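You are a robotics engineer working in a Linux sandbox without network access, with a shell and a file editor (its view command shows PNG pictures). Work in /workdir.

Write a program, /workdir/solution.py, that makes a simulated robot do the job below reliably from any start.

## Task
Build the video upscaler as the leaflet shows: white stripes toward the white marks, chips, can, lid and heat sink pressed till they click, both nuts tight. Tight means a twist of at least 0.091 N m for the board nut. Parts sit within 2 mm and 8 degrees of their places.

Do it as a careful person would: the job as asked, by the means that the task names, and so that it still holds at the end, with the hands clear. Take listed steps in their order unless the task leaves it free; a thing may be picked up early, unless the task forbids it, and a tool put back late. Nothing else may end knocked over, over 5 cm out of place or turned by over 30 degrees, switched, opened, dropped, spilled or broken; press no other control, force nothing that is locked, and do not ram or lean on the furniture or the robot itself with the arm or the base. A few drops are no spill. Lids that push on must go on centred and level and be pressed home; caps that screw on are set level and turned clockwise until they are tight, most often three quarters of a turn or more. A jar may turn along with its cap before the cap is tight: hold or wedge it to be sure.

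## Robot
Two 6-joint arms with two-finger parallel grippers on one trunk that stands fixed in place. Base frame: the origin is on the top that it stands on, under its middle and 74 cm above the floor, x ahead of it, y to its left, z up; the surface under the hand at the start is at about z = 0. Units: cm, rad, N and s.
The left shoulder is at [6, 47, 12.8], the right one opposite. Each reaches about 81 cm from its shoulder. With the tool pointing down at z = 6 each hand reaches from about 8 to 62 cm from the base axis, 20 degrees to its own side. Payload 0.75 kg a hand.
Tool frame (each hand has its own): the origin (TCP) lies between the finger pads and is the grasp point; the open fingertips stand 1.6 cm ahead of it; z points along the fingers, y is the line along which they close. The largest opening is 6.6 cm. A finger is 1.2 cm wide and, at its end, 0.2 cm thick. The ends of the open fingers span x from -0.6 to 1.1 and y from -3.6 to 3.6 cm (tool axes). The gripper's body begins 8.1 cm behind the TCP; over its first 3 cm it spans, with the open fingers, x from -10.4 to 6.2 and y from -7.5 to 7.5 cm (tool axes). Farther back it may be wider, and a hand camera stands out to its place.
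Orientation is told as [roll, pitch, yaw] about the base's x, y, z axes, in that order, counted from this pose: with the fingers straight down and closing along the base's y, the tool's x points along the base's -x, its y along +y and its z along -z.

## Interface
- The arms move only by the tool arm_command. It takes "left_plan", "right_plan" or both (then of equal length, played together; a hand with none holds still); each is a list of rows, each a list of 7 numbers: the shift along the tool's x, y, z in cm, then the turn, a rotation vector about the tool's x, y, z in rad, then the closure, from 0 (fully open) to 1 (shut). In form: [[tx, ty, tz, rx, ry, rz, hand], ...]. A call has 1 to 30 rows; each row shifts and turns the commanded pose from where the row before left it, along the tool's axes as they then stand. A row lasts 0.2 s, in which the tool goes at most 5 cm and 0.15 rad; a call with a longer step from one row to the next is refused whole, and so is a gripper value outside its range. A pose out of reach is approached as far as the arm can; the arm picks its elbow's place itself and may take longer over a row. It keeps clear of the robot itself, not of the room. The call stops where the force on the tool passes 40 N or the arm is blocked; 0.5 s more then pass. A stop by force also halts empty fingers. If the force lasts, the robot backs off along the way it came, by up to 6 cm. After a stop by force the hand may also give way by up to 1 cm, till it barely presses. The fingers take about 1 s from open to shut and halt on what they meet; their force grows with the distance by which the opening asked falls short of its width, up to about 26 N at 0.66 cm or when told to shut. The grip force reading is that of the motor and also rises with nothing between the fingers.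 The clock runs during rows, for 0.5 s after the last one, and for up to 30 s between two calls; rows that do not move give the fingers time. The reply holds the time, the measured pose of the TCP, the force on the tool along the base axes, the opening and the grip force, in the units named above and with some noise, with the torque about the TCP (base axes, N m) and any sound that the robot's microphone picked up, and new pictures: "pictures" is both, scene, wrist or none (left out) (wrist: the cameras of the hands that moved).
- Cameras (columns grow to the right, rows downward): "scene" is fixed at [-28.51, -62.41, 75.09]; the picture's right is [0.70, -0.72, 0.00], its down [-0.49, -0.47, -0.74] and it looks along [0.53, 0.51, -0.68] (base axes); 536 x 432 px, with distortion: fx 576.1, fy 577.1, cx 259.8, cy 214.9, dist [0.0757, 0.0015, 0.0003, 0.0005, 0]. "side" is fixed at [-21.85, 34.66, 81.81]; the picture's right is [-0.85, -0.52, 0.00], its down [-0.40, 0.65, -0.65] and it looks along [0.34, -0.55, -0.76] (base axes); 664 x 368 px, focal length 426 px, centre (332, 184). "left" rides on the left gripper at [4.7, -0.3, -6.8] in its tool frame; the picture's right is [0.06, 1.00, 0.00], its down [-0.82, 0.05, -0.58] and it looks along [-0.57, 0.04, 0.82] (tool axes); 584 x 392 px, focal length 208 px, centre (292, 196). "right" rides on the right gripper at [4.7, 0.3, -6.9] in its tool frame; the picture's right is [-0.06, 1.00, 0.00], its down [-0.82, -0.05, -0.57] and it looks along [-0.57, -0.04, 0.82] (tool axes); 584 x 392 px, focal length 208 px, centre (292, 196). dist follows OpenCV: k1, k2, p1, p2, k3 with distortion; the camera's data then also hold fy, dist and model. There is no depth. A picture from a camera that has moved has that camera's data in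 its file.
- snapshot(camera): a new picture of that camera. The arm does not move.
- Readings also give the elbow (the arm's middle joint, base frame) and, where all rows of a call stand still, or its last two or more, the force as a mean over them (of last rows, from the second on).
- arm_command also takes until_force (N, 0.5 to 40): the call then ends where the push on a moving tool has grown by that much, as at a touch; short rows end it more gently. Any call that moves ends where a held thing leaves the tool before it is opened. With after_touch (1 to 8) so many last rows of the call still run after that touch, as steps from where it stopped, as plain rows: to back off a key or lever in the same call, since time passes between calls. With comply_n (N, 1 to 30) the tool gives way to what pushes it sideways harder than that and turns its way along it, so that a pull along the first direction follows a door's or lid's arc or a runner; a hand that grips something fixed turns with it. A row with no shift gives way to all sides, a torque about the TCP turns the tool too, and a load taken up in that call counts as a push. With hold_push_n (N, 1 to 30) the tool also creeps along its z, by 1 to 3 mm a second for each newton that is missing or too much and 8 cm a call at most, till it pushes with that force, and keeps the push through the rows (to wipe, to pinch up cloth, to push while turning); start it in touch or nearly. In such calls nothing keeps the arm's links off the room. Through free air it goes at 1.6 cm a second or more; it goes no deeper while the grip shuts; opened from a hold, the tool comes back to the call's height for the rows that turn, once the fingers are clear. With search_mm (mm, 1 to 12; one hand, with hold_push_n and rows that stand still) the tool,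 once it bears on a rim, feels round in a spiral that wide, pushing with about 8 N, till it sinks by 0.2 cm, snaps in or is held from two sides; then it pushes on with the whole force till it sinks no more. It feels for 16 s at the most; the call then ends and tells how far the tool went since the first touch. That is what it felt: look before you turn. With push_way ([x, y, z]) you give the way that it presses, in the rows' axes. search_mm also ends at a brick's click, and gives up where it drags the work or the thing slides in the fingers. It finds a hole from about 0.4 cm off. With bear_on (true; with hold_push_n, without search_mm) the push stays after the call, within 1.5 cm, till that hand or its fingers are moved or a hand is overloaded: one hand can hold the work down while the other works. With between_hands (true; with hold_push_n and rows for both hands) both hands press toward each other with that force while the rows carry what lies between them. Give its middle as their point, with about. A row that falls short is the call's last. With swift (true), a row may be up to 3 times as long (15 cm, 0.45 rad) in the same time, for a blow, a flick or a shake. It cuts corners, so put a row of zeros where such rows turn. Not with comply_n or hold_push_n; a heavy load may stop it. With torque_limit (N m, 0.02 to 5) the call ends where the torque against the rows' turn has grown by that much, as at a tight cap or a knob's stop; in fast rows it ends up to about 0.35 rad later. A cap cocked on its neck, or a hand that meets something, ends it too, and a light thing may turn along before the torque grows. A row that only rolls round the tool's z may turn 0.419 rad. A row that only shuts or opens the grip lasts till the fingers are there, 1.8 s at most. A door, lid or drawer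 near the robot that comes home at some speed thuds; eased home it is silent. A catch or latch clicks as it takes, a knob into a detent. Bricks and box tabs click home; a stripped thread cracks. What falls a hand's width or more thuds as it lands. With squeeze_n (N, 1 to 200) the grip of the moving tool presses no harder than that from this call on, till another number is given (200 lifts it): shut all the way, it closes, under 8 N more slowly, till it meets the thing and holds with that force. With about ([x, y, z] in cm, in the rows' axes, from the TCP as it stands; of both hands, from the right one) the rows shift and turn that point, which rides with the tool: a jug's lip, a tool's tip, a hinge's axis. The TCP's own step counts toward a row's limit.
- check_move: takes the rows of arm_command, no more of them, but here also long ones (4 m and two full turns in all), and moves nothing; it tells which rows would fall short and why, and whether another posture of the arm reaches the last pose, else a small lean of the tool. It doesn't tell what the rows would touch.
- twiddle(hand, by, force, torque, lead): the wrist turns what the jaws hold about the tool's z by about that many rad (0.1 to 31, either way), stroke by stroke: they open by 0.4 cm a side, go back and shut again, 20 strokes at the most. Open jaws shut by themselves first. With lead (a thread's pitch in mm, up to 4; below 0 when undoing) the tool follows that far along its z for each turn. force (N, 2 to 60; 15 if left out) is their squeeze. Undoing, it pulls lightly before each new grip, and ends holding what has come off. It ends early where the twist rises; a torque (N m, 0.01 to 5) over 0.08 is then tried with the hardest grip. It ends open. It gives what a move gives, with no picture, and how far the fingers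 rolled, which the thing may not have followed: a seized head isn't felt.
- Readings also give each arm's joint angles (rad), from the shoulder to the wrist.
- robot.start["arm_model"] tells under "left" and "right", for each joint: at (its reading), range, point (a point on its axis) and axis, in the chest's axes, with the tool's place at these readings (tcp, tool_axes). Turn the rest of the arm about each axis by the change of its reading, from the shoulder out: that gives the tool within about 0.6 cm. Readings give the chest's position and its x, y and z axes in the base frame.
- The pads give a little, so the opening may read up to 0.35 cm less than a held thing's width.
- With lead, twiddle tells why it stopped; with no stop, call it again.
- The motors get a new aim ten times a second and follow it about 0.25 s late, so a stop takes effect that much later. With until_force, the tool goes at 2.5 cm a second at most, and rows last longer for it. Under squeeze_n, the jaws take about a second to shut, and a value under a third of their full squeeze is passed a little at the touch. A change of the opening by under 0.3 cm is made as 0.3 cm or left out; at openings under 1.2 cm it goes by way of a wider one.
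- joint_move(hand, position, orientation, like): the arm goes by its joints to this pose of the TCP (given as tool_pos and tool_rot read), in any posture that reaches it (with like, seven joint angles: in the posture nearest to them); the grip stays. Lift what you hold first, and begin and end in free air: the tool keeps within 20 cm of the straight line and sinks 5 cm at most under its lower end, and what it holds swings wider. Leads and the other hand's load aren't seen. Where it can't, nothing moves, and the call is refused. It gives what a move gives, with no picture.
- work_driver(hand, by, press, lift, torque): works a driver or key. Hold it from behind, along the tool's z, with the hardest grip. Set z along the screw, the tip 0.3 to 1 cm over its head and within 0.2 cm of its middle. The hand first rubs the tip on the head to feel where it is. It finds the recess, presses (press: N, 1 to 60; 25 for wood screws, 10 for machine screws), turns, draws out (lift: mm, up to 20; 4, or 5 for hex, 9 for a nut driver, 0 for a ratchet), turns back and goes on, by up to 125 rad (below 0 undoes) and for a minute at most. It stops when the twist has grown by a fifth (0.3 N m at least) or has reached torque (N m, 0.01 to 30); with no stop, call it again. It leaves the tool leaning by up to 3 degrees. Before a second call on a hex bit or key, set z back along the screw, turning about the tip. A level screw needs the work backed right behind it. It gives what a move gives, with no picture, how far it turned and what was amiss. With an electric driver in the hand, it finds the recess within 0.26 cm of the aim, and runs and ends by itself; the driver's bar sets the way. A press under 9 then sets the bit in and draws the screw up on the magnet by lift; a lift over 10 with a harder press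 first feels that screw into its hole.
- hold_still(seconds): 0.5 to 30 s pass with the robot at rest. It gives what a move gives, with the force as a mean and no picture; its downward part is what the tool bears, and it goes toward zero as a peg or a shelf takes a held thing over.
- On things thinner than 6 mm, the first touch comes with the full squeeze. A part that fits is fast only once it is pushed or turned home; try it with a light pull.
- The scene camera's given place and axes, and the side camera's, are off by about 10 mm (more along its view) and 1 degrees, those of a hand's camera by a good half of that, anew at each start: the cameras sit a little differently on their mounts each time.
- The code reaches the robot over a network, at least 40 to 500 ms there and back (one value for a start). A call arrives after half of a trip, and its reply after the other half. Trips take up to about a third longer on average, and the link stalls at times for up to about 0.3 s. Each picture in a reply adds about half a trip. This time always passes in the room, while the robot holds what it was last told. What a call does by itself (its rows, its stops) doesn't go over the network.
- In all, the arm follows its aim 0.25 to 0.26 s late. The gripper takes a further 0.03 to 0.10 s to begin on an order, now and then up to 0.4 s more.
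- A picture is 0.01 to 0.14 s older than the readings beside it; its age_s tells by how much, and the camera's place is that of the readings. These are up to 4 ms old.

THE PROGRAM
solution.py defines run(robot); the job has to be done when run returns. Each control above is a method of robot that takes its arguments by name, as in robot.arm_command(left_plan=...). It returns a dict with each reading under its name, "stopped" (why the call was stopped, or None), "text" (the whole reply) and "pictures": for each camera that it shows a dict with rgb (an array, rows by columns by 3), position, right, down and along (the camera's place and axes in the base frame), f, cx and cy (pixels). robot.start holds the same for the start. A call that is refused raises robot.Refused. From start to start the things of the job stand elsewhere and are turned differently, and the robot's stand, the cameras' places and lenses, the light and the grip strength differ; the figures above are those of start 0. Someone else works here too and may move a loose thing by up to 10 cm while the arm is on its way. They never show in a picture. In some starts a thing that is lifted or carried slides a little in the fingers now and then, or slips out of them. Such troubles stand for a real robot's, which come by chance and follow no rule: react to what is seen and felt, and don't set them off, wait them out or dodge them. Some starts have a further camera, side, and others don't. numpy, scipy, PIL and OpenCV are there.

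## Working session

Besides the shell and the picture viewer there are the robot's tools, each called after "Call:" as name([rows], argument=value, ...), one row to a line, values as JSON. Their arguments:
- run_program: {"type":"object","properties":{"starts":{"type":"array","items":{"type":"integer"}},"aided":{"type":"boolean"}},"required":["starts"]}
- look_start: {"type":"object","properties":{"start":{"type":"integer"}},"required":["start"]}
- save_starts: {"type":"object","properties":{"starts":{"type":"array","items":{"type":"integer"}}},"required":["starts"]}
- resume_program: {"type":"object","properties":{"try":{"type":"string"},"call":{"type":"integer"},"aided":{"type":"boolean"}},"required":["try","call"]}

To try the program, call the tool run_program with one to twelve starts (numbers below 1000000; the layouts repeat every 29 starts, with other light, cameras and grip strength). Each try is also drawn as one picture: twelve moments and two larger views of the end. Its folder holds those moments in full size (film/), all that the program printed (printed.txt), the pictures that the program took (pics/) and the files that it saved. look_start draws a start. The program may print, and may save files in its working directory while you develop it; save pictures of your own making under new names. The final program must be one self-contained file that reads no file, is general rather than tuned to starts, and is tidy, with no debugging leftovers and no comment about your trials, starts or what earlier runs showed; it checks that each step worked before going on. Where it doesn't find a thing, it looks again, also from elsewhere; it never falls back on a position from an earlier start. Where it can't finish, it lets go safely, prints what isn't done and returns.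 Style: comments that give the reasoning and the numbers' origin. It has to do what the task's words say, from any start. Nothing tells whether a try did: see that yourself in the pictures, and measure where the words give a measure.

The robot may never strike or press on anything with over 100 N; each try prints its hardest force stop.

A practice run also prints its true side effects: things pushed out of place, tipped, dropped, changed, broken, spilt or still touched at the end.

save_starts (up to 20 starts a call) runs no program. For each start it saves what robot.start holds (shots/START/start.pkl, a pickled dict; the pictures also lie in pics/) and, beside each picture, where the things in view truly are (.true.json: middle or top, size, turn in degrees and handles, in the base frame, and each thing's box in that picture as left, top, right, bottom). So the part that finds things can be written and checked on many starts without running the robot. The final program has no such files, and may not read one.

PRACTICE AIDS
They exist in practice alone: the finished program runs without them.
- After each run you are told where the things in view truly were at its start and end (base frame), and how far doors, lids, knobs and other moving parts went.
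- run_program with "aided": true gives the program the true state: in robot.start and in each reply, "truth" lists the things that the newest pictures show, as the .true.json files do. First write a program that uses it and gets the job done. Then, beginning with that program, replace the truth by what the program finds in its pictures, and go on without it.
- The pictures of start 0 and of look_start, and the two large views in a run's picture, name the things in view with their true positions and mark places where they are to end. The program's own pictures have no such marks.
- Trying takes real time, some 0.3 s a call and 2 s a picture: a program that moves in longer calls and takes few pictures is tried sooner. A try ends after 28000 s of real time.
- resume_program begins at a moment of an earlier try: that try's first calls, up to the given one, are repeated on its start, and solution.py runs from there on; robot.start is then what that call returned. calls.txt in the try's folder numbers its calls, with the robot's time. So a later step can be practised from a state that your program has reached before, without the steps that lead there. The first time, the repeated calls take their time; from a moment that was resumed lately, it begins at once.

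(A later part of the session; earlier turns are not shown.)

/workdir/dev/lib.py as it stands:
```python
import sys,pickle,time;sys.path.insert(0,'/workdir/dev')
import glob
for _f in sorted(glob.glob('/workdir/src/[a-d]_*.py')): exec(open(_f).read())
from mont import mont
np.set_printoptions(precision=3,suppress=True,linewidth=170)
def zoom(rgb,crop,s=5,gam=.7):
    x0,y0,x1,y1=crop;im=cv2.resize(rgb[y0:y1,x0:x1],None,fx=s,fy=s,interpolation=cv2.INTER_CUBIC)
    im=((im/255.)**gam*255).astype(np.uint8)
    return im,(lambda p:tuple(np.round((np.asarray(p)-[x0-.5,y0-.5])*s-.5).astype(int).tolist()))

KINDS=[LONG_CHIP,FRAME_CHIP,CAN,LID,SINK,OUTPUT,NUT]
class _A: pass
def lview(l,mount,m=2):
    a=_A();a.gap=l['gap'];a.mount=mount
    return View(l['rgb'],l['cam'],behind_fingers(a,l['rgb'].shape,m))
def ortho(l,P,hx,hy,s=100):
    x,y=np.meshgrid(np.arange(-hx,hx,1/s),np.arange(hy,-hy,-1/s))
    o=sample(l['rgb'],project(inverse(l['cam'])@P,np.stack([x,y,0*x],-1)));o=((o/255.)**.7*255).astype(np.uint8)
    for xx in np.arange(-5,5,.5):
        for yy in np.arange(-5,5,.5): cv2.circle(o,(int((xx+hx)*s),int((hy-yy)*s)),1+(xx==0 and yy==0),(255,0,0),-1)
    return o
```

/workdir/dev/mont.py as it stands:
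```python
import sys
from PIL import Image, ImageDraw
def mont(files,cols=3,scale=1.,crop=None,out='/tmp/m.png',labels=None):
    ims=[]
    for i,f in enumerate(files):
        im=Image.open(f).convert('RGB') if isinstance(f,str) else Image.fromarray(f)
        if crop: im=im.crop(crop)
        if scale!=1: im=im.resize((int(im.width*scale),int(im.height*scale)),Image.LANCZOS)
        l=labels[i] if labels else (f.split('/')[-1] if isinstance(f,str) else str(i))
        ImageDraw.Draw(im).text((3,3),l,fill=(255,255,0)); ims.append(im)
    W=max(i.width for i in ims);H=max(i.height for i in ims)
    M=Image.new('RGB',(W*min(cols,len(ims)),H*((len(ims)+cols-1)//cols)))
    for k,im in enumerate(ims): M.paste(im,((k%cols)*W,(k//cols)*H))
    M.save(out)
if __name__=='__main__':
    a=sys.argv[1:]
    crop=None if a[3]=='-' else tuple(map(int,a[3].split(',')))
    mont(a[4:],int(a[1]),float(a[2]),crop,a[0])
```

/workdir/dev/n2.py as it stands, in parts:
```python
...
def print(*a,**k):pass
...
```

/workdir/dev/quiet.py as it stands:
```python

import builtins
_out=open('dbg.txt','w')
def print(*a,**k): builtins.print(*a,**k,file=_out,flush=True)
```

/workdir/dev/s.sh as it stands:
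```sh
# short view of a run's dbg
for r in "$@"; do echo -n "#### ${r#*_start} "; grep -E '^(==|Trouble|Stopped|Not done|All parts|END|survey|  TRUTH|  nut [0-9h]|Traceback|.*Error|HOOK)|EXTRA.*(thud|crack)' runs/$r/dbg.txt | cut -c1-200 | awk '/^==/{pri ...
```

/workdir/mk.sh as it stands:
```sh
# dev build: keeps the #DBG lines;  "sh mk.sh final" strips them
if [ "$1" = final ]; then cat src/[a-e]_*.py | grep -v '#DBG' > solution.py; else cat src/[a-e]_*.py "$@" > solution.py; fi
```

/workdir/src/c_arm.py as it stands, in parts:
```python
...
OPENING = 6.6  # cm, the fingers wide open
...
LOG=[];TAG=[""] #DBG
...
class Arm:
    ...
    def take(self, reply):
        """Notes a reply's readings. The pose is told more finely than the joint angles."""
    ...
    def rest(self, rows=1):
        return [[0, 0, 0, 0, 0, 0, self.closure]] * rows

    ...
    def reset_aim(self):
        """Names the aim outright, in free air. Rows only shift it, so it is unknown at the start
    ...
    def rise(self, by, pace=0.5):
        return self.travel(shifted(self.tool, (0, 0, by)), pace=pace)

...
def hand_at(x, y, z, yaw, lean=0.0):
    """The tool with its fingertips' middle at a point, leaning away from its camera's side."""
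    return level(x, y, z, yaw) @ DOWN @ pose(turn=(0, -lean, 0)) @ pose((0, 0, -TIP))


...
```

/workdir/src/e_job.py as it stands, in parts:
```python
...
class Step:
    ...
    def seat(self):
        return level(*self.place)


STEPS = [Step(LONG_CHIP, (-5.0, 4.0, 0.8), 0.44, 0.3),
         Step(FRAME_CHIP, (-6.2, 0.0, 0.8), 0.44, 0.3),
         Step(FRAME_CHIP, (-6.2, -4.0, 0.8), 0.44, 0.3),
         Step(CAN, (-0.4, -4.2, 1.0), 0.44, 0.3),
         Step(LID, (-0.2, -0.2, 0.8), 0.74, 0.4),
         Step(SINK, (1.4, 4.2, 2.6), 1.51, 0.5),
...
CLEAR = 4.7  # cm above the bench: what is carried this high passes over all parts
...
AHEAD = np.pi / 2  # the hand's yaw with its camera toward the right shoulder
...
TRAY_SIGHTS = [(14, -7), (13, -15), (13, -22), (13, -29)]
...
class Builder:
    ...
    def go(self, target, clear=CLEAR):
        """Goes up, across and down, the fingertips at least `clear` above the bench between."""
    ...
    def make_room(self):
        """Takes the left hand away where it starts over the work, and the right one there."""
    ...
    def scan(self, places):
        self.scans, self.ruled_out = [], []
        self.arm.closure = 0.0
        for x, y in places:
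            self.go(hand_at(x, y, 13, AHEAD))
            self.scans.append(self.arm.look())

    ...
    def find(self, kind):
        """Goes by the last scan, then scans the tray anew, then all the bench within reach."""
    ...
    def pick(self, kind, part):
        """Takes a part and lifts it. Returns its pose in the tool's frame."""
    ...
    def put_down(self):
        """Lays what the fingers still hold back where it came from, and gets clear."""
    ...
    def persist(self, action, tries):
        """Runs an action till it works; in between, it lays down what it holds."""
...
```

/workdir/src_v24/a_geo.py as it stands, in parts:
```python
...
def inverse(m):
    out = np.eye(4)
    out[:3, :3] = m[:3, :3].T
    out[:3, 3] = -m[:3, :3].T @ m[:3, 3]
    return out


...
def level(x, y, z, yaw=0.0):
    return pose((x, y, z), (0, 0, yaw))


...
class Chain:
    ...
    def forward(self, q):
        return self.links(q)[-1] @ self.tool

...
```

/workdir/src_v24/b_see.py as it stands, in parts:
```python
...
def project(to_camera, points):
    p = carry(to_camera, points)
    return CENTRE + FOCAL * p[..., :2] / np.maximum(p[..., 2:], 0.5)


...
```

```bash
cd /workdir; for r in $(ls runs | grep -E '^02[4-7]'); do awk -v r=$r '/^== /{p=$2" "$3} /^  in hand/{gsub(/[][]/," "); x=$3<0?-$3:$3; if (x>0.025) print r,p,$3,$4,$5,$6,$7} /^  TRUTH/{if(last~/slid/)print "      ",substr($0,9,170)} {last=$0}' runs/$r/dbg.txt 2>/dev/null; done; awk '/^== board nut/{n++} n>=2' runs/025_start100/dbg.txt | cut -c1-330 | head -20
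```

```text
024_start101 board nut -0.096 0.006 0. 0.23 1.39
       629.2 [('upscal', [18.4, 0.0, 1.7], -100.0, 0), ('board ', [19.8, -28.8, 1.0], -98.0, 0), ('board ', [21.5, -7.6, 4.9], -94.0, 0)]
024_start101 board nut 0.06 -0.019 0. 0.23 1.39
024_start101 board nut 0.032 -0.005 0. 0.25 1.39
024_start104 board nut 0.039 0.004 0. 0.27 1.46
024_start104 board nut 0.033 0.007 0. 0.32 1.46
024_start105 board nut 0.066 -0.001 0. 0.31 1.38
024_start105 board nut 0.053 0.002 0. 0.36 1.39
024_start106 board nut 0.035 0.004 0. 0.3 1.38
024_start106 board nut 0.147 0.005 0. 0.32 1.38
       885.0 [('upscal', [18.8, 0.4, 1.7], -99.0, 0), ('board ', [13.4, -6.0, 4.5], -98.0, 2), ('board ', [22.1, -7.0, 3.0], -106.0, 0)]
024_start106 board nut 0.06 -0.012 0. 0.28 1.38
024_start108 board nut 0.043 -0.011 0. 0.3 1.4
024_start108 board nut 0.064 -0.002 0. 0.19 1.36
024_start110 board nut 0.056 0.002 0. 0.39 1.39
024_start111 long scaler 0.101 0. 0.001 0.64 1.44
       125.5 [('upscal', [19.7, -1.4, 1.7], -121.0, 0), ('long s', [25.7, 0.4, 3.2], -121.0, 2)]
024_start111 heat sink -0.026 0.013 0. 0.64 1.25
024_start114 board nut 0.033 0.006 0. 0.31 1.39
024_start116 board nut 0.028 -0. 0. 0.3 1.47
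025_start100 frame store 0.156 -0.004 0.001 0.69 1.43
       218.5 [('upscal', [15.5, -0.2, 1.7], -85.0, 0), ('frame ', [11.0, 5.4, 3.2], -85.0, 1), ('frame ', [14.9, 6.0, 1.9], -85.0, 0)]
025_start102 board nut 0.126 0.031 0. 0.86 1.37
       598.0 [('upscal', [16.4, 0.4, 1.7], -90.0, 0), ('board ', [16.7, -24.0, 1.0], -94.0, 0), ('board ', [20.8, -6.8, 4.3], -91.0, 3)]
025_start115 heat sink 0.032 0.004 -0. 0.78 1.23
025_start116 heat sink 0.078 -0.006 0.001 0.8 1.23
       411.0 [('upscal', [16.8, -0.4, 1.7], -115.0, 0), ('heat s', [19.8, -3.5, 6.2], -114.0, 2)]
025_start117 board nut 0.157 -0.035 0. 0.9 1.38
       1195.9 [('upscal', [16.6, 0.3, 1.7], -76.0, 0), ('board ', [14.1, -7.8, 4.4], -76.0, 4), ('board ', [22.6, -5.2, 3.0], -85.0, 0)]
025_start117 board nut 0.041 -0.015 0. 0.89 1.38
027_start100 board nut -0.194 -0.005 0. 0.9 1.39
       918.9 [('upscal', [15.3, -0.1, 1.7], -86.0, 0), ('board ', [11.4, -7.0, 4.5], -83.0, 1), ('board ', [20.2, -6.5, 3.0], -107.0, 0)]
027_start117 long scaler 0.112 -0.003 0. 0.56 1.51
       110.9 [('upscal', [16.5, 0.4, 1.7], -75.0, 0), ('long s', [19.1, 6.1, 3.3], -75.0, 2)]
027_start117 frame store 0.092 -0.002 0.001 0.73 1.43
       267.2 [('upscal', [16.5, 0.4, 1.7], -75.0, 0), ('frame ', [16.0, -20.0, 1.2], -96.0, 0), ('frame ', [15.1, 6.1, 3.3], -75.0, 1)]
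027_start120 clock can 0.099 -0.001 -0. 0.86 1.15
       269.6 [('upscal', [15.8, 0.1, 1.7], -96.0, 0), ('clock ', [11.7, 1.0, 3.6], -96.0, 1)]
027_start121 frame store 0.197 -0.006 0. 0.86 1.44
       221.0 [('upscal', [17.1, 1.5, 1.7], -91.0, 0), ('frame ', [17.2, 7.7, 1.9], -91.0, 0), ('frame ', [12.9, 7.5, 3.1], -91.0, 2)]
027_start121 frame store 0.152 0.004 0. 0.88 1.44
       294.7 [('upscal', [17.1, 1.5, 1.7], -91.0, 0), ('frame ', [17.2, 7.7, 1.9], -91.0, 0), ('frame ', [13.1, 7.7, 3.3], -91.0, 2)]
027_start121 board nut 0.052 -0.004 0. 0.92 1.38
       1037.6 [('upscal', [17.0, 1.7, 1.7], -91.0, 0), ('board ', [21.3, -5.1, 3.0], -109.0, 0), ('board ', [12.4, -5.0, 4.4], -92.0, 3)]
027_start121 board nut 0.084 0. 0. 0.93 1.38
       1115.0 [('upscal', [17.0, 1.7, 1.7], -91.0, 0), ('board ', [21.3, -5.1, 3.0], -109.0, 0), ('board ', [12.4, -5.1, 4.6], -91.0, 2)]
027_start126 heat sink 0.028 0.01 -0.001 0.87 1.22
== board nut 828.2
 cand board nut 0.86 [ 20.9 -28.5] -90 | 0.86 [ 19.8 -33.6] -90 | 0.83 [ 20.9 -28.5] -90
 recog 0.88 -108 0.94 [ 19.863 -33.669   1.6  ] -90.0
 recog 0.91 -47 0.91 [ 19.878 -33.688   1.6  ] -90.0
 recog 0.91 -47 0.91 [ 19.878 -33.677   1.576] -90.0
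  down 11  (2 -4 139|2) (-2 0 121|2) (-2 -2 107|2) (2 4 95|2) (-1 -2 80|2) (-9 4 72|2) (-6 -3 63|3) (4 -3 52|2) (4 3 33|3) (7 -2 26|3) (-3 -4 14|2) (-8 0 0|2) [1. 4. 1.]
 pick z 1.58 closing [-0.002 -0.079  0.   ] held [ 0.076 -0.05   0.044 -0.005 -0.     0.   ] 0.85 1.46
  board 6 [-0.007 -0.019  0.02  -0.001  0.002 -0.002]
find_board 3 [16.579  0.364  1.379 -0.004 -0.015  1.646]
find_board 22 [16.64  -0.071  1.365  0.005  0.008 -1.496]
  board 10 [-0.011  0.005  0.027 -0.002  0.003 -0.001]
  in hand [0.003 0.003 0.   ] 0.9 1.46
  down 13  (31 -5 162|0) (13 -4 154|1) (-15 -2 137|1) (-13 -6 127|-0) (-13 -2 123|2) (-5 -3 117|1) (-5 1 115|1) (1 -1 104|2) (2 0 91|2) (1 7 78|2) (1 -3 65|2) (0 0 57|6) (0 0 57|10) (0 0 57|13) [-10.  -0.  -2.]
   EXTRA 998.9 None stopped in row 7 (right hand): the torque grew by the amount asked; the commanded pose is now the measured one
  creep 15 1.37 0.097 0.007
  creep 15 1.25 0.127 0.007
  creep 15 1.13 0.147 0.007
  nut 15 [12.817 -7.292  4.26 ]
  reset [-0.01  -0.04   0.038 -0.002  0.    -0.009] None
  board 5 [0. 0. 0. 0. 0. 0.]
```

```bash
cd /workdir; cat > dev/g1.py <<'E'
import glob,re,collections,numpy as np
G=collections.defaultdict(list);H=collections.defaultdict(list)
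for f in glob.glob('runs/02[5-7]*/dbg.txt'):
    for l in open(f):
        if l.startswith('== '): p=l[3:].rsplit(' ',1)[0]
        if l.startswith(' pick'): G[p].append(float(l.split()[-1]))
        if l.startswith('  in hand'): H[p].append(float(l.split()[-1]))
for k in G: print(k,len(G[k]),np.percentile(G[k],[0,5,50,95,100]),np.percentile(H[k],[0,5,50,95,100]))
E
python3 dev/g1.py; cat > dev/v1.py <<'E'
exec(open('dev/lib.py').read());exec(open('src/e_job.py').read())
ims=[];lab=[]
for r,t0,t1,P in (('027_start100',990,1055,(12.7+1.3,-0.7,2.3)),('027_start117',1042,1110,(24.8,-17.3,1.2))):
    L=pickle.load(open('runs/%s/log.pkl'%r,'rb'))[0]
    c=[]
    for l in L:
        if t0<l['t']<t1:
            p=project(inverse(l['cam']),[P])[0];d=np.linalg.norm(l['cam'][:3,3]-P)
            if 45<p[0]<540 and 45<p[1]<345: c.append((d,l,p))
    c.sort(key=lambda x:x[0])
    for d,l,p in c[:2]+c[len(c)//2:len(c)//2+1]+c[-1:]:
        x,y=p.astype(int);ims.append(zoom(l['rgb'],(x-45,y-45,x+45,y+45),3)[0]);lab.append('%d %.0f'%(l['t'],d))
mont(ims,4,1,out='m.png',labels=lab)
E
python3 dev/v1.py
```

```text
long scaler chip 25 [1.4  1.42 1.48 1.51 1.51] [1.4  1.42 1.48 1.51 1.51]
frame store chip 52 [1.4  1.42 1.48 1.51 1.51] [1.4  1.42 1.48 1.51 1.51]
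clock can 27 [1.15 1.15 1.16 1.19 1.19] [1.15 1.15 1.16 1.18 1.19]
shield lid 24 [2.92 2.92 2.94 2.96 2.97] [2.92 2.92 2.94 2.96 2.96]
heat sink 25 [1.22  1.22  1.23  1.248 1.25 ] [1.22   1.22   1.225  1.2475 1.25  ]
output board 24 [4.07 4.07 4.08 4.09 4.09] [4.07 4.07 4.08 4.09 4.09]
board nut 57 [1.37  1.37  1.39  1.472 1.7  ] [1.37 1.37 1.38 1.47 1.48]
```

View /workdir/m.png

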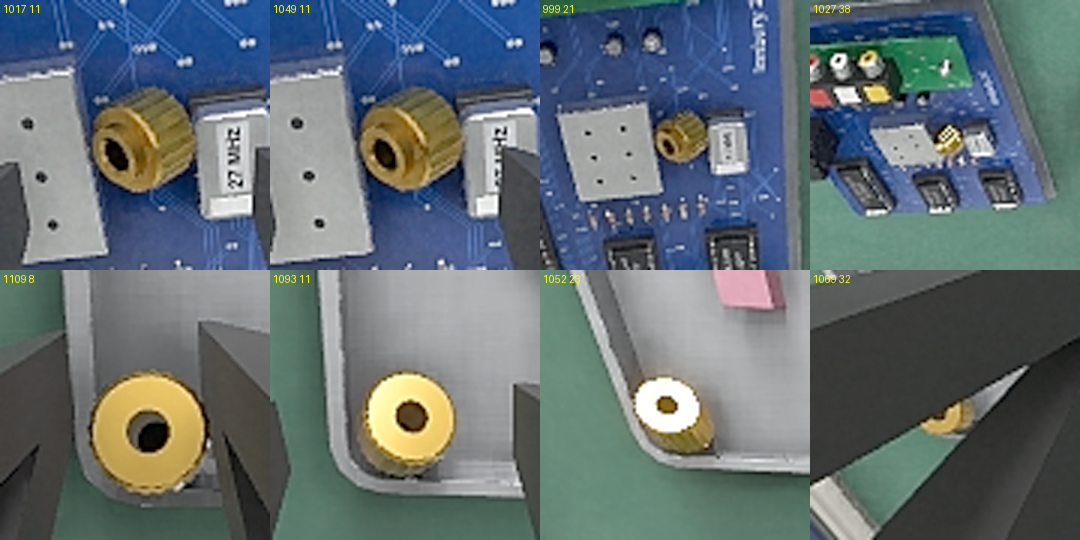

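```bash
cd /workdir; cp -r src src_v27; cat > dev/drop0.py <<'E'

# ---- dev: lets go of each part somewhere on its way, and records how it lands
import random
def run(robot):
    np.set_printoptions(precision=3,suppress=True,linewidth=200)
    b=Builder(robot);arm=b.arm
    rng=random.Random(int(abs(robot.start['right_tool_pos'][0]*1000+robot.start['left_ft_force'][0]*77)))
    try:
        b.make_room();b.persist(b.survey,3)
        for step in STEPS:
            kind=step.kind;TAG[0]=kind.name;print('==',kind.name,arm.reply['time_s'])
            b.taken,b.astray,b.seated=None,False,False
            try:
                grip=b.pick(kind,b.find(kind))
                hover=b.board@step.seat@level(0,0,step.rim+1.5)@inverse(grip)
                share=rng.uniform(0.1,1.15)
                clear=CLEAR+kind.tall-kind.depth
                rows=[]
                play=arm.play
                arm.play=lambda r,**k:(rows.extend(r),True)[1]
                try: b.go(hover,clear)
                except Trouble: pass
                arm.play=play
                n=min(len(rows),max(2,int(len(rows)*share)))
                arm.closure=1-(kind.width+1.2)/OPENING
                rows=rows[:n]+[r[:6]+[arm.closure] for r in (rows[n:n+2]+arm.rest(3))]
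                arm.play(rows);arm.play(arm.rest(5))
                arm.rise(2);arm.aim=arm.chain.forward(arm.q);arm.reset_aim()
                b.held=None
                b.go(hand_at(16,-10,16,AHEAD))
                r=robot.arm_command(right_plan=arm.rest(1),pictures='both');arm.take(r)
                print('HOOK',round(share,2),[(u['centre'],u['yaw'],u['tilt']) for u in r.get('truth',[]) if u['name']==kind.name])
                b.scan([(13,-22),(14,-10),(17,2)])
                b.scan(TRAY_SIGHTS)
            except Trouble as t:
                print('Trouble',t);b.put_down()
    except Exception:
        import traceback;print(traceback.format_exc())
    import pickle;pickle.dump((LOG,b.board,None,arm.offsets,arm.mount),open('log.pkl','wb'))
    print('END',arm.reply['time_s'])
E
sh mk.sh dev/quiet.py dev/drop0.py; python3 -c "import solution"
```

```text
(no output)
```

Call:
run_program(starts=[100,101,102,103,104,105,106,107], aided=true)

```text
start 100: the program ran to its end; ended at 532 s after 398 calls; force stops 0; side effects: none; picture: runs/028_start100/film.png
truly, at the start (base frame, cm): upscaler board middle [15.5, -0.2, 1.7], turned -85.0 degrees; output board middle [9.9, -30.8, 1.1], turned -102.0 degrees; long scaler chip middle [20.9, -21.7, 1.2], turned -102.0 degrees; frame store chip middle [16.6, -19.7, 1.2], turned -102.0 degrees; frame store chip middle [12.1, -18.8, 1.2], turned -102.0 degrees; clock can middle [7.9, -17.7, 1.3], turned -102.0 degrees; shield lid middle [7.4, -23.8, 0.8], turned -102.0 degrees; heat sink middle [12.9, -24.9, 1.5], turned -102.0 degrees; board nut middle [19.7, -28.6, 1.0], turned -102.0 degrees; board nut middle [18.7, -33.6, 1.0], turned -102.0 degrees; chip tray middle [13.5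, -25.2, 0.7], turned -102.0 degrees
truly, at the end (base frame, cm):

start 101: the program ran to its end; ended at 131 s after 89 calls; force stops 0; side effects: none; picture: runs/028_start101/film.png
truly, at the start (base frame, cm): upscaler board middle [18.9, 3.2, 1.7], turned -101.0 degrees; output board middle [10.0, -31.7, 1.1], turned -98.0 degrees; long scaler chip middle [20.6, -21.9, 1.2], turned -98.0 degrees; frame store chip middle [16.1, -20.2, 1.2], turned -98.0 degrees; frame store chip middle [11.6, -19.6, 1.2], turned -98.0 degrees; clock can middle [7.3, -18.8, 1.3], turned -98.0 degrees; shield lid middle [7.2, -24.8, 0.8], turned -98.0 degrees; heat sink middle [12.7, -25.6, 1.5], turned -98.0 degrees; board nut middle [19.8, -28.8, 1.0], turned -98.0 degrees; board nut middle [19.0, -34.0, 1.0], turned -98.0 degrees; chip tray middle [13.3, -25.9, 0.7], turned -98.0 degrees; leaflet middle [39.5, -2.6, 13.3], turned -89.0 degrees
truly, at the end (base frame, cm): upscaler board middle [18.9, 3.2, 1.7], turned -101.0 degrees; output board middle [10.1, -31.7, 1.1], turned -98.0 degrees; long scaler chip middle [23.8, -22.1, 1.2], turned -98.0 degrees; frame store chip middle [16.1, -20.2, 1.2], turned -98.0 degrees; frame store chip middle [19.4, 7.5, 2.0], turned -49.0 degrees; clock can middle [7.3, -18.8, 1.3], turned -98.0 degrees; shield lid middle [7.2, -24.8, 0.8], turned -98.0 degrees; heat sink middle [12.7, -25.6, 1.5], turned -98.0 degrees; board nut middle [19.8, -28.8, 1.0], turned -98.0 degrees; board nut middle [19.0, -34.0, 1.0], turned -98.0 degrees; leaflet middle [39.5, -2.6, 13.3], turned -89.0 degrees; chip tray middle [13.3, -25.9, 0.7], turned -98.0 degrees

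start 102: the program ran to its end; ended at 133 s after 89 calls; force stops 0; side effects: none; picture: runs/028_start102/film.png
truly, at the start (base frame, cm): upscaler board middle [13.9, 4.3, 1.7], turned -94.0 degrees; output board middle [7.2, -27.6, 1.1], turned -94.0 degrees; long scaler chip middle [17.0, -17.1, 1.2], turned -94.0 degrees; frame store chip middle [12.5, -15.7, 1.2], turned -94.0 degrees; frame store chip middle [7.9, -15.4, 1.2], turned -94.0 degrees; clock can middle [3.5, -14.9, 1.3], turned -94.0 degrees; shield lid middle [3.9, -20.9, 0.8], turned -94.0 degrees; heat sink middle [9.5, -21.3, 1.5], turned -94.0 degrees; board nut middle [16.7, -24.1, 1.0], turned -94.0 degrees; board nut middle [16.3, -29.2, 1.0], turned -94.0 degrees; chip tray middle [10.0, -21.6, 0.7], turned -94.0 degrees
truly, at the end (base frame, cm): upscaler board middle [13.9, 4.3, 1.7], turned -94.0 degrees; output board middle [7.2, -27.6, 1.1], turned -94.0 degrees; long scaler chip middle [16.4, -13.7, 0.7], turned 169.0 degrees; frame store chip middle [17.0, 4.2, 1.7], turned -149.0 degrees; frame store chip middle [7.9, -15.4, 1.2], turned -94.0 degrees; clock can middle [3.5, -14.9, 1.3], turned -94.0 degrees; shield lid middle [3.9, -20.9, 0.8], turned -94.0 degrees; heat sink middle [9.5, -21.3, 1.5], turned -94.0 degrees; board nut middle [16.7, -24.1, 1.0], turned -94.0 degrees; board nut middle [16.3, -29.2, 1.0], turned -94.0 degrees; leaflet middle [35.8, 4.5, 13.3], turned -93.0 degrees; chip tray middle [10.0, -21.6, 0.7], turned -94.0 degrees

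start 103: the program ran to its end; ended at 708 s after 410 calls; force stops 0; side effects: none; picture: runs/028_start103/film.png
truly, at the start (base frame, cm): upscaler board middle [16.3, 0.2, 1.7], turned -79.0 degrees; output board middle [8.5, -31.8, 1.1], turned -89.0 degrees; long scaler chip middle [17.4, -20.5, 1.2], turned -89.0 degrees; frame store chip middle [12.7, -19.5, 1.2], turned -89.0 degrees; frame store chip middle [8.1, -19.6, 1.2], turned -89.0 degrees; clock can middle [3.7, -19.4, 1.3], turned -89.0 degrees; shield lid middle [4.6, -25.4, 0.8], turned -89.0 degrees; heat sink middle [10.2, -25.4, 1.5], turned -89.0 degrees; board nut middle [17.6, -27.5, 1.0], turned -89.0 degrees; board nut middle [17.7, -32.7, 1.0], turned -89.0 degrees; chip tray middle [10.8, -25.5, 0.7], turned -89.0 degrees; leaflet middle [41.4, -1.2, 13.3], turned -95.0 degrees
truly, at the end (base frame, cm): upscaler board middle [16.3, 0.2, 1.7], turned -79.0 degrees; output board middle [17.8, -7.4, 3.2], turned -83.0 degrees; long scaler chip middle [21.3, -11.5, 0.8], turned 101.0 degrees; frame store chip middle [12.1, 4.9, 2.0], turned -82.0 degrees; frame store chip middle [8.1, -19.6, 1.2], turned -89.0 degrees; clock can middle [3.4, -8.9, 0.4], turned -32.0 degrees; shield lid middle [14.8, -1.6, 2.3], turned -79.0 degrees; heat sink middle [20.7, -0.4, 3.0], turned -81.0 degrees; board nut middle [23.3, -12.3, 0.6], turned -104.0 degrees; board nut middle [19.2, -10.9, 0.7], turned -24.0 degrees; chip tray middle [10.8, -25.5, 0.7], turned -89.0 degrees; leaflet middle [41.4, -1.2, 13.3], turned -95.0 degrees

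start 104: the program ran to its end; ended at 87 s after 50 calls; force stops 0; side effects: none; picture: runs/028_start104/film.png
truly, at the start (base frame, cm): upscaler board middle [18.1, 4.2, 1.7], turned -83.0 degrees; output board middle [11.1, -31.1, 1.1], turned -103.0 degrees; long scaler chip middle [22.4, -22.2, 1.2], turned -103.0 degrees; frame store chip middle [18.1, -20.2, 1.2], turned -103.0 degrees; frame store chip middle [13.6, -19.2, 1.2], turned -103.0 degrees; clock can middle [9.4, -18.0, 1.3], turned -103.0 degrees; shield lid middle [8.8, -24.0, 0.8], turned -103.0 degrees; heat sink middle [14.3, -25.3, 1.5], turned -103.0 degrees; board nut middle [21.0, -29.1, 1.0], turned -103.0 degrees; board nut middle [19.9, -34.2, 1.0], turned -103.0 degrees; chip tray middle [14.8, -25.6, 0.7], turned -103.0 degrees; leaflet middle [40.8, -2.6, 13.3], turned -93.0 degrees
truly, at the end (base frame, cm): upscaler board middle [18.1, 4.2, 1.7], turned -83.0 degrees; output board middle [11.2, -31.1, 1.1], turned -103.0 degrees; long scaler chip middle [21.7, 8.2, 2.1], turned -81.0 degrees; frame store chip middle [18.2, -20.2, 1.2], turned -103.0 degrees; frame store chip middle [13.7, -19.2, 1.2], turned -103.0 degrees; clock can middle [9.5, -18.0, 1.3], turned -103.0 degrees; shield lid middle [8.9, -24.0, 0.8], turned -103.0 degrees; heat sink middle [14.4, -25.3, 1.5], turned -103.0 degrees; board nut middle [21.1, -29.1, 1.0], turned -103.0 degrees; board nut middle [19.9, -34.2, 1.0], turned -103.0 degrees; leaflet middle [40.8, -2.6, 13.3], turned -93.0 degrees; chip tray middle [14.9, -25.6, 0.7], turned -103.0 degrees

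start 105: the program ran to its end; ended at 493 s after 374 calls; force stops 0; side effects: none; picture: runs/028_start105/film.png
truly, at the start (base frame, cm): upscaler board middle [16.1, 4.7, 1.7], turned -102.0 degrees; output board middle [11.0, -30.3, 1.1], turned -89.0 degrees; long scaler chip middle [19.7, -18.9, 1.2], turned -89.0 degrees; frame store chip middle [15.1, -18.0, 1.2], turned -89.0 degrees; frame store chip middle [10.5, -18.1, 1.2], turned -89.0 degrees; clock can middle [6.1, -18.0, 1.3], turned -89.0 degrees; shield lid middle [7.1, -24.0, 0.8], turned -89.0 degrees; heat sink middle [12.7, -23.9, 1.5], turned -89.0 degrees; board nut middle [20.1, -25.9, 1.0], turned -89.0 degrees; board nut middle [20.2, -31.1, 1.0], turned -89.0 degrees; chip tray middle [13.3, -24.0, 0.7], turned -89.0 degrees; leaflet middle [42.6, -4.0, 13.3], turned -90.0 degrees
truly, at the end (base frame, cm):

start 106: the program ran to its end; ended at 502 s after 390 calls; force stops 0; side effects: none; picture: runs/028_start106/film.png
truly, at the start (base frame, cm): upscaler board middle [18.9, 4.7, 1.7], turned -99.0 degrees; output board middle [11.5, -31.5, 1.1], turned -94.0 degrees; long scaler chip middle [21.3, -20.9, 1.2], turned -94.0 degrees; frame store chip middle [16.8, -19.6, 1.2], turned -94.0 degrees; frame store chip middle [12.2, -19.3, 1.2], turned -94.0 degrees; clock can middle [7.8, -18.8, 1.3], turned -94.0 degrees; shield lid middle [8.2, -24.8, 0.8], turned -94.0 degrees; heat sink middle [13.8, -25.2, 1.5], turned -94.0 degrees; board nut middle [21.0, -27.9, 1.0], turned -94.0 degrees; board nut middle [20.6, -33.1, 1.0], turned -94.0 degrees; chip tray middle [14.4, -25.4, 0.7], turned -94.0 degrees
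truly, at the end (base frame, cm): upscaler board middle [18.9, 4.7, 1.7], turned -99.0 degrees; output board middle [14.3, -18.3, 1.9], turned -95.0 degrees; long scaler chip middle [20.2, -7.5, 0.3], turned -30.0 degrees; frame store chip middle [20.4, 10.1, 2.0], turned -97.0 degrees; frame store chip middle [15.6, 3.2, 1.7], turned -119.0 degrees; clock can middle [6.7, -16.5, 0.8], turned 168.0 degrees; shield lid middle [12.7, -9.0, 0.4], turned -71.0 degrees; heat sink middle [21.9, 0.1, 2.5], turned -96.0 degrees; board nut middle [20.0, -25.6, 1.2], turned -87.0 degrees; board nut middle [15.1, -12.2, 0.7], turned -115.0 degrees; chip tray middle [13.8, -25.4, 0.7], turned -93.0 degrees; leaflet middle [40.2, -4.2, 13.3], turned -85.0 degrees

start 107: the program ran to its end; ended at 503 s after 385 calls; force stops 0; side effects: none; picture: runs/028_start107/film.png
truly, at the start (base frame, cm): upscaler board middle [17.1, -1.5, 1.7], turned -87.0 degrees; output board middle [8.9, -31.4, 1.1], turned -90.0 degrees; long scaler chip middle [17.9, -20.2, 1.2], turned -90.0 degrees; frame store chip middle [13.3, -19.2, 1.2], turned -90.0 degrees; frame store chip middle [8.7, -19.2, 1.2], turned -90.0 degrees; clock can middle [4.3, -19.0, 1.3], turned -90.0 degrees; shield lid middle [5.1, -25.0, 0.8], turned -90.0 degrees; heat sink middle [10.7, -25.0, 1.5], turned -90.0 degrees; board nut middle [18.1, -27.2, 1.0], turned -90.0 degrees; board nut middle [18.1, -32.4, 1.0], turned -90.0 degrees; chip tray middle [11.3, -25.2, 0.7], turned -90.0 degrees
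truly, at the end (base frame, cm): upscaler board middle [17.1, -1.5, 1.7], turned -87.0 degrees; output board middle [13.9, -16.4, 2.0], turned -94.0 degrees; long scaler chip middle [20.7, -7.0, 1.7], turned -106.0 degrees; frame store chip middle [14.1, -2.4, 2.0], turned -84.0 degrees; frame store chip middle [7.6, -11.0, 0.3], turned -65.0 degrees; clock can middle [8.7, -4.4, 0.6], turned 117.0 degrees; shield lid middle [6.0, -17.1, 0.8], turned -130.0 degrees; heat sink middle [15.3, -20.2, 1.1], turned -7.0 degrees; board nut middle [19.4, -20.0, 1.0], turned -83.0 degrees; board nut middle [18.2, -32.1, 1.0], turned -89.0 degrees; chip tray middle [11.3, -25.2, 0.7], turned -90.0 degrees; leaflet middle [41.1, 2.0, 13.3], turned -94.0 degrees
```

```bash
cd /workdir; for r in runs/028*; do echo "## $r"; grep -E '^(==|HOOK|Trouble|.*Error|c_arm|solution)' $r/dbg.txt | awk '/^==/{printf "%s ",substr($2,1,5);next}{print}' | cut -c1-150; done; tail -5 runs/028_start104/dbg.txt
```

```text
## runs/028_start100
long HOOK 0.57 [([20.6, -12.3, 0.3], 147.0, 180)]
frame HOOK 0.38 []
frame HOOK 0.38 []
clock HOOK 0.22 []
shiel HOOK 0.92 []
heat HOOK 0.68 [([16.3, -11.8, 1.9], -91.0, 37)]
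outpu HOOK 0.57 [([13.6, -16.1, 2.0], -91.0, 2)]
board HOOK 0.65 [([19.7, -28.5, 1.0], -102.0, 0), ([16.7, -16.8, 2.0], -81.0, 2)]
board HOOK 0.88 []
## runs/028_start101
long HOOK 0.12 [([23.8, -22.1, 1.2], -98.0, 128)]
frame Trouble a pose is out of reach
## runs/028_start102
long HOOK 0.35 [([16.4, -13.7, 0.7], 169.0, 180)]
frame Trouble a pose is out of reach
## runs/028_start103
long HOOK 0.38 [([18.9, -11.1, 1.1], 74.0, 164)]
frame HOOK 0.11 [([12.7, -19.3, 1.2], -90.0, 0), ([8.1, -19.6, 1.2], -89.0, 0)]
frame HOOK 0.99 [([12.1, 4.9, 2.0], -83.0, 18), ([8.1, -19.6, 1.2], -89.0, 0)]
clock HOOK 0.73 [([3.4, -8.9, 0.4], -32.0, 180)]
shiel HOOK 0.96 [([14.8, -1.6, 2.3], -79.0, 12)]
heat HOOK 1.12 [([20.7, -0.4, 3.0], -81.0, 0)]
outpu HOOK 1.0 [([17.8, -7.4, 3.2], -81.0, 39)]
board HOOK 1.13 [([22.9, -12.4, 0.6], -106.0, 0), ([17.7, -32.7, 1.0], -89.0, 0)]
board HOOK 0.81 [([23.3, -12.3, 0.6], -104.0, 0), ([19.2, -10.9, 0.7], -24.0, 90)]
## runs/028_start104
long Trouble a pose is out of reach
## runs/028_start105
long HOOK 0.14 [([20.6, -18.6, 1.1], -87.0, 32)]
frame HOOK 0.44 [([15.2, -8.2, 0.3], 122.0, 180), ([10.5, -18.1, 1.2], -89.0, 0)]
frame HOOK 0.41 [([15.2, -8.2, 0.3], 122.0, 180), ([12.3, -9.0, 0.3], -95.0, 0)]
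clock HOOK 1.15 [([11.0, 3.0, 1.8], 78.0, 180)]
shiel HOOK 0.5 [([8.6, -17.8, 1.3], 75.0, 161)]
heat HOOK 0.47 [([14.9, -15.0, 1.5], -93.0, 0)]
outpu HOOK 0.61 [([11.0, -17.3, 2.6], -103.0, 22)]
board HOOK 0.94 []
board HOOK 0.83 []
## runs/028_start106
long HOOK 0.58 [([20.2, -7.5, 0.3], -30.0, 180)]
frame Trouble a pose is out of reach
frame Trouble a pose is out of reach
clock HOOK 0.32 [([6.7, -16.5, 0.8], 168.0, 0)]
shiel HOOK 0.61 [([12.7, -9.1, 0.4], -71.0, 0)]
heat HOOK 0.93 [([21.9, 0.1, 2.5], -96.0, 0)]
outpu HOOK 0.56 [([14.3, -18.3, 1.9], -95.0, 0)]
board HOOK 0.31 [([20.0, -25.6, 1.2], -87.0, 42), ([20.2, -33.0, 1.0], -93.0, 0)]
board HOOK 0.76 [([20.0, -25.6, 1.2], -87.0, 42), ([15.1, -12.2, 0.7], -115.0, 90)]
## runs/028_start107
long HOOK 0.5 [([20.7, -7.0, 1.7], -106.0, 180)]
frame HOOK 0.47 [([13.3, -19.2, 1.2], -90.0, 0), ([7.6, -11.0, 0.3], -65.0, 180)]
frame HOOK 0.71 [([13.8, -2.5, 2.0], -95.0, 18), ([7.6, -11.0, 0.3], -65.0, 180)]
clock HOOK 0.9 [([8.7, -4.4, 0.6], 117.0, 90)]
shiel HOOK 0.51 [([6.1, -17.1, 0.8], -130.0, 180)]
heat HOOK 0.57 [([15.3, -20.3, 1.1], -7.0, 90)]
outpu HOOK 0.66 [([13.9, -16.4, 2.0], -94.0, 2)]
board HOOK 0.26 [([18.1, -27.2, 1.0], -90.0, 0), ([18.2, -32.1, 1.0], -89.0, 0)]
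board HOOK 0.53 [([19.4, -20.0, 1.0], -83.0, 0), ([18.2, -32.1, 1.0], -89.0, 0)]
  File "solution.py", line 390, in joints_for
    raise Trouble("a pose is out of reach")
<run_path>.Trouble: a pose is out of reach

END 87.2
```

```bash
cd /workdir; sh dev/s.sh $(ls runs | grep ^027) | grep -o '\[n[^]]*\]' | tr '\n' ' '; echo; for s in 100 103 118 122 124; do echo "# $s"; grep -E 'creep|^  nut ' runs/027_start$s/dbg.txt | awk '/creep/{printf "%s:%s/%s ",$3,$4,$6;next}{print}'; done; python3 - <<'E'
import pickle
s=pickle.load(open('/workdir/shots/0/start.pkl','rb'))
print(s['arm_model']['right']['range'])
E
```

```text
[n16 z3.988 h-0.02 t0.125] [n16 z4.235 h0.03 t0.113] [n16 z4.311 h0.01 t0.123] [n16 z4.158 h0.01 t0.119] [n16 z4.309 h-0.01 t0.132] [n16 z4.157 h-0.02 t0.133] [n16 z4.276 h-0.03 t0.132] [n16 z4.498 h0.01 t0.124] [n16 z4.065 h0.01 t0.111] [n0 z4.362 h0.06 t0.107] [n16 z4.024 h-0.08 t0.128] [n16 z4.224 h-0.03 t0.149] [n16 z4.417 h-0.01 t0.15] [n16 z4.284 h0.03 t0.126] [n16 z4.121 h-0.01 t0.158] [n16 z4.341 h0.02 t0.126] [n16 z4.109 h-0.01 t0.108] [n16 z4.103 h-0.01 t0.106] [n16 z4.177 h-0.01 t0.158] [n16 z4.463 h-0.04 t0.142] [n16 z4.223 h-0.03 t0.155] [n16 z4.248 h-0.02 t0.126] 
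# 100
0.76:0.006/1.39 0.65:-0.023/1.39 1.73:-0.007/1.39 1.6:-0.0/1.39 0.42:0.012/1.39 0.3:0.027/1.39 0.12:-0.017/1.39 -0.0:0.006/1.39 0.22:0.014/1.39 0.1:0.057/1.39 -0.01:0.077/1.39 0.55:0.013/1.39 0.43:0.017/1.39 0.23:-0.012/1.39 0.11:-0.002/1.39 -0.06:0.029/1.39 0.86:-0.013/1.39 0.74:-0.0/1.39 -0.01:0.009/1.39 0.75:-0.002/1.39 0.63:-0.005/1.39 0.37:0.015/1.39 0.25:0.007/1.39 1.21:0.002/1.39 1.09:0.017/1.39 0.76:0.003/1.39 0.63:-0.014/1.39 0.38:0.007/1.39 0.25:-0.032/1.39 1.08:0.089/1.39 0.96:0.088/1.39 0.84:0.125/1.39 0.72:0.148/1.39   nut 16 [21.479 -6.626  3.988] 0.125
  nut height -0.02 0.125
# 103
1.09:0.034/1.39 0.97:0.088/1.39 0.85:0.092/1.39 0.74:0.141/1.42 0.61:0.108/1.45 0.5:0.113/1.48   nut 16 [22.832 -5.764  4.235] 0.113
  nut height 0.03 0.113
0.99:0.093/1.39 0.88:0.086/1.39 0.76:0.119/1.42 0.64:0.125/1.45 0.52:0.123/1.48 0.4:0.057/1.45   nut 16 [14.148 -7.257  4.311] 0.123
  nut height 0.01 0.123
# 118
1.38:0.054/1.37 1.26:0.089/1.37 1.14:0.113/1.41 1.02:0.132/1.41 0.9:0.143/1.44   nut 16 [25.669 -5.842  4.309] 0.132
  nut height -0.01 0.132
1.32:0.071/1.37 1.2:0.133/1.41 1.08:0.133/1.41   nut 16 [16.959 -7.967  4.157] 0.133
  nut height -0.02 0.133
# 122
1.09:0.06/1.38 0.98:0.116/1.38 0.86:0.128/1.4 0.74:0.14/1.4   nut 16 [20.737 -6.819  4.024] 0.128
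  nut height -0.08 0.128
0.96:0.079/1.4 0.84:0.111/1.4 0.72:0.149/1.4 0.6:0.112/1.44 0.48:0.152/1.44   nut 16 [11.886 -7.075  4.224] 0.149
  nut height -0.03 0.149
# 124
1.29:0.082/1.38 1.17:0.097/1.39 1.05:0.158/1.4 0.94:0.174/1.41   nut 16 [24.651 -5.722  4.121] 0.158
  nut height -0.01 0.158
1.3:0.07/1.38 1.18:0.089/1.39 1.06:0.109/1.4 0.95:0.194/1.4 0.82:0.126/1.44   nut 16 [15.807 -7.281  4.341] 0.126
  nut height 0.02 0.126
[[-3.05433, 3.05433], [-1.81514, 1.22173], [0.0, 0.0], [0.03491, 3.10669], [-3.05433, 3.05433], [-1.8326, 2.19911], [-3.05433, 3.05433]]
```

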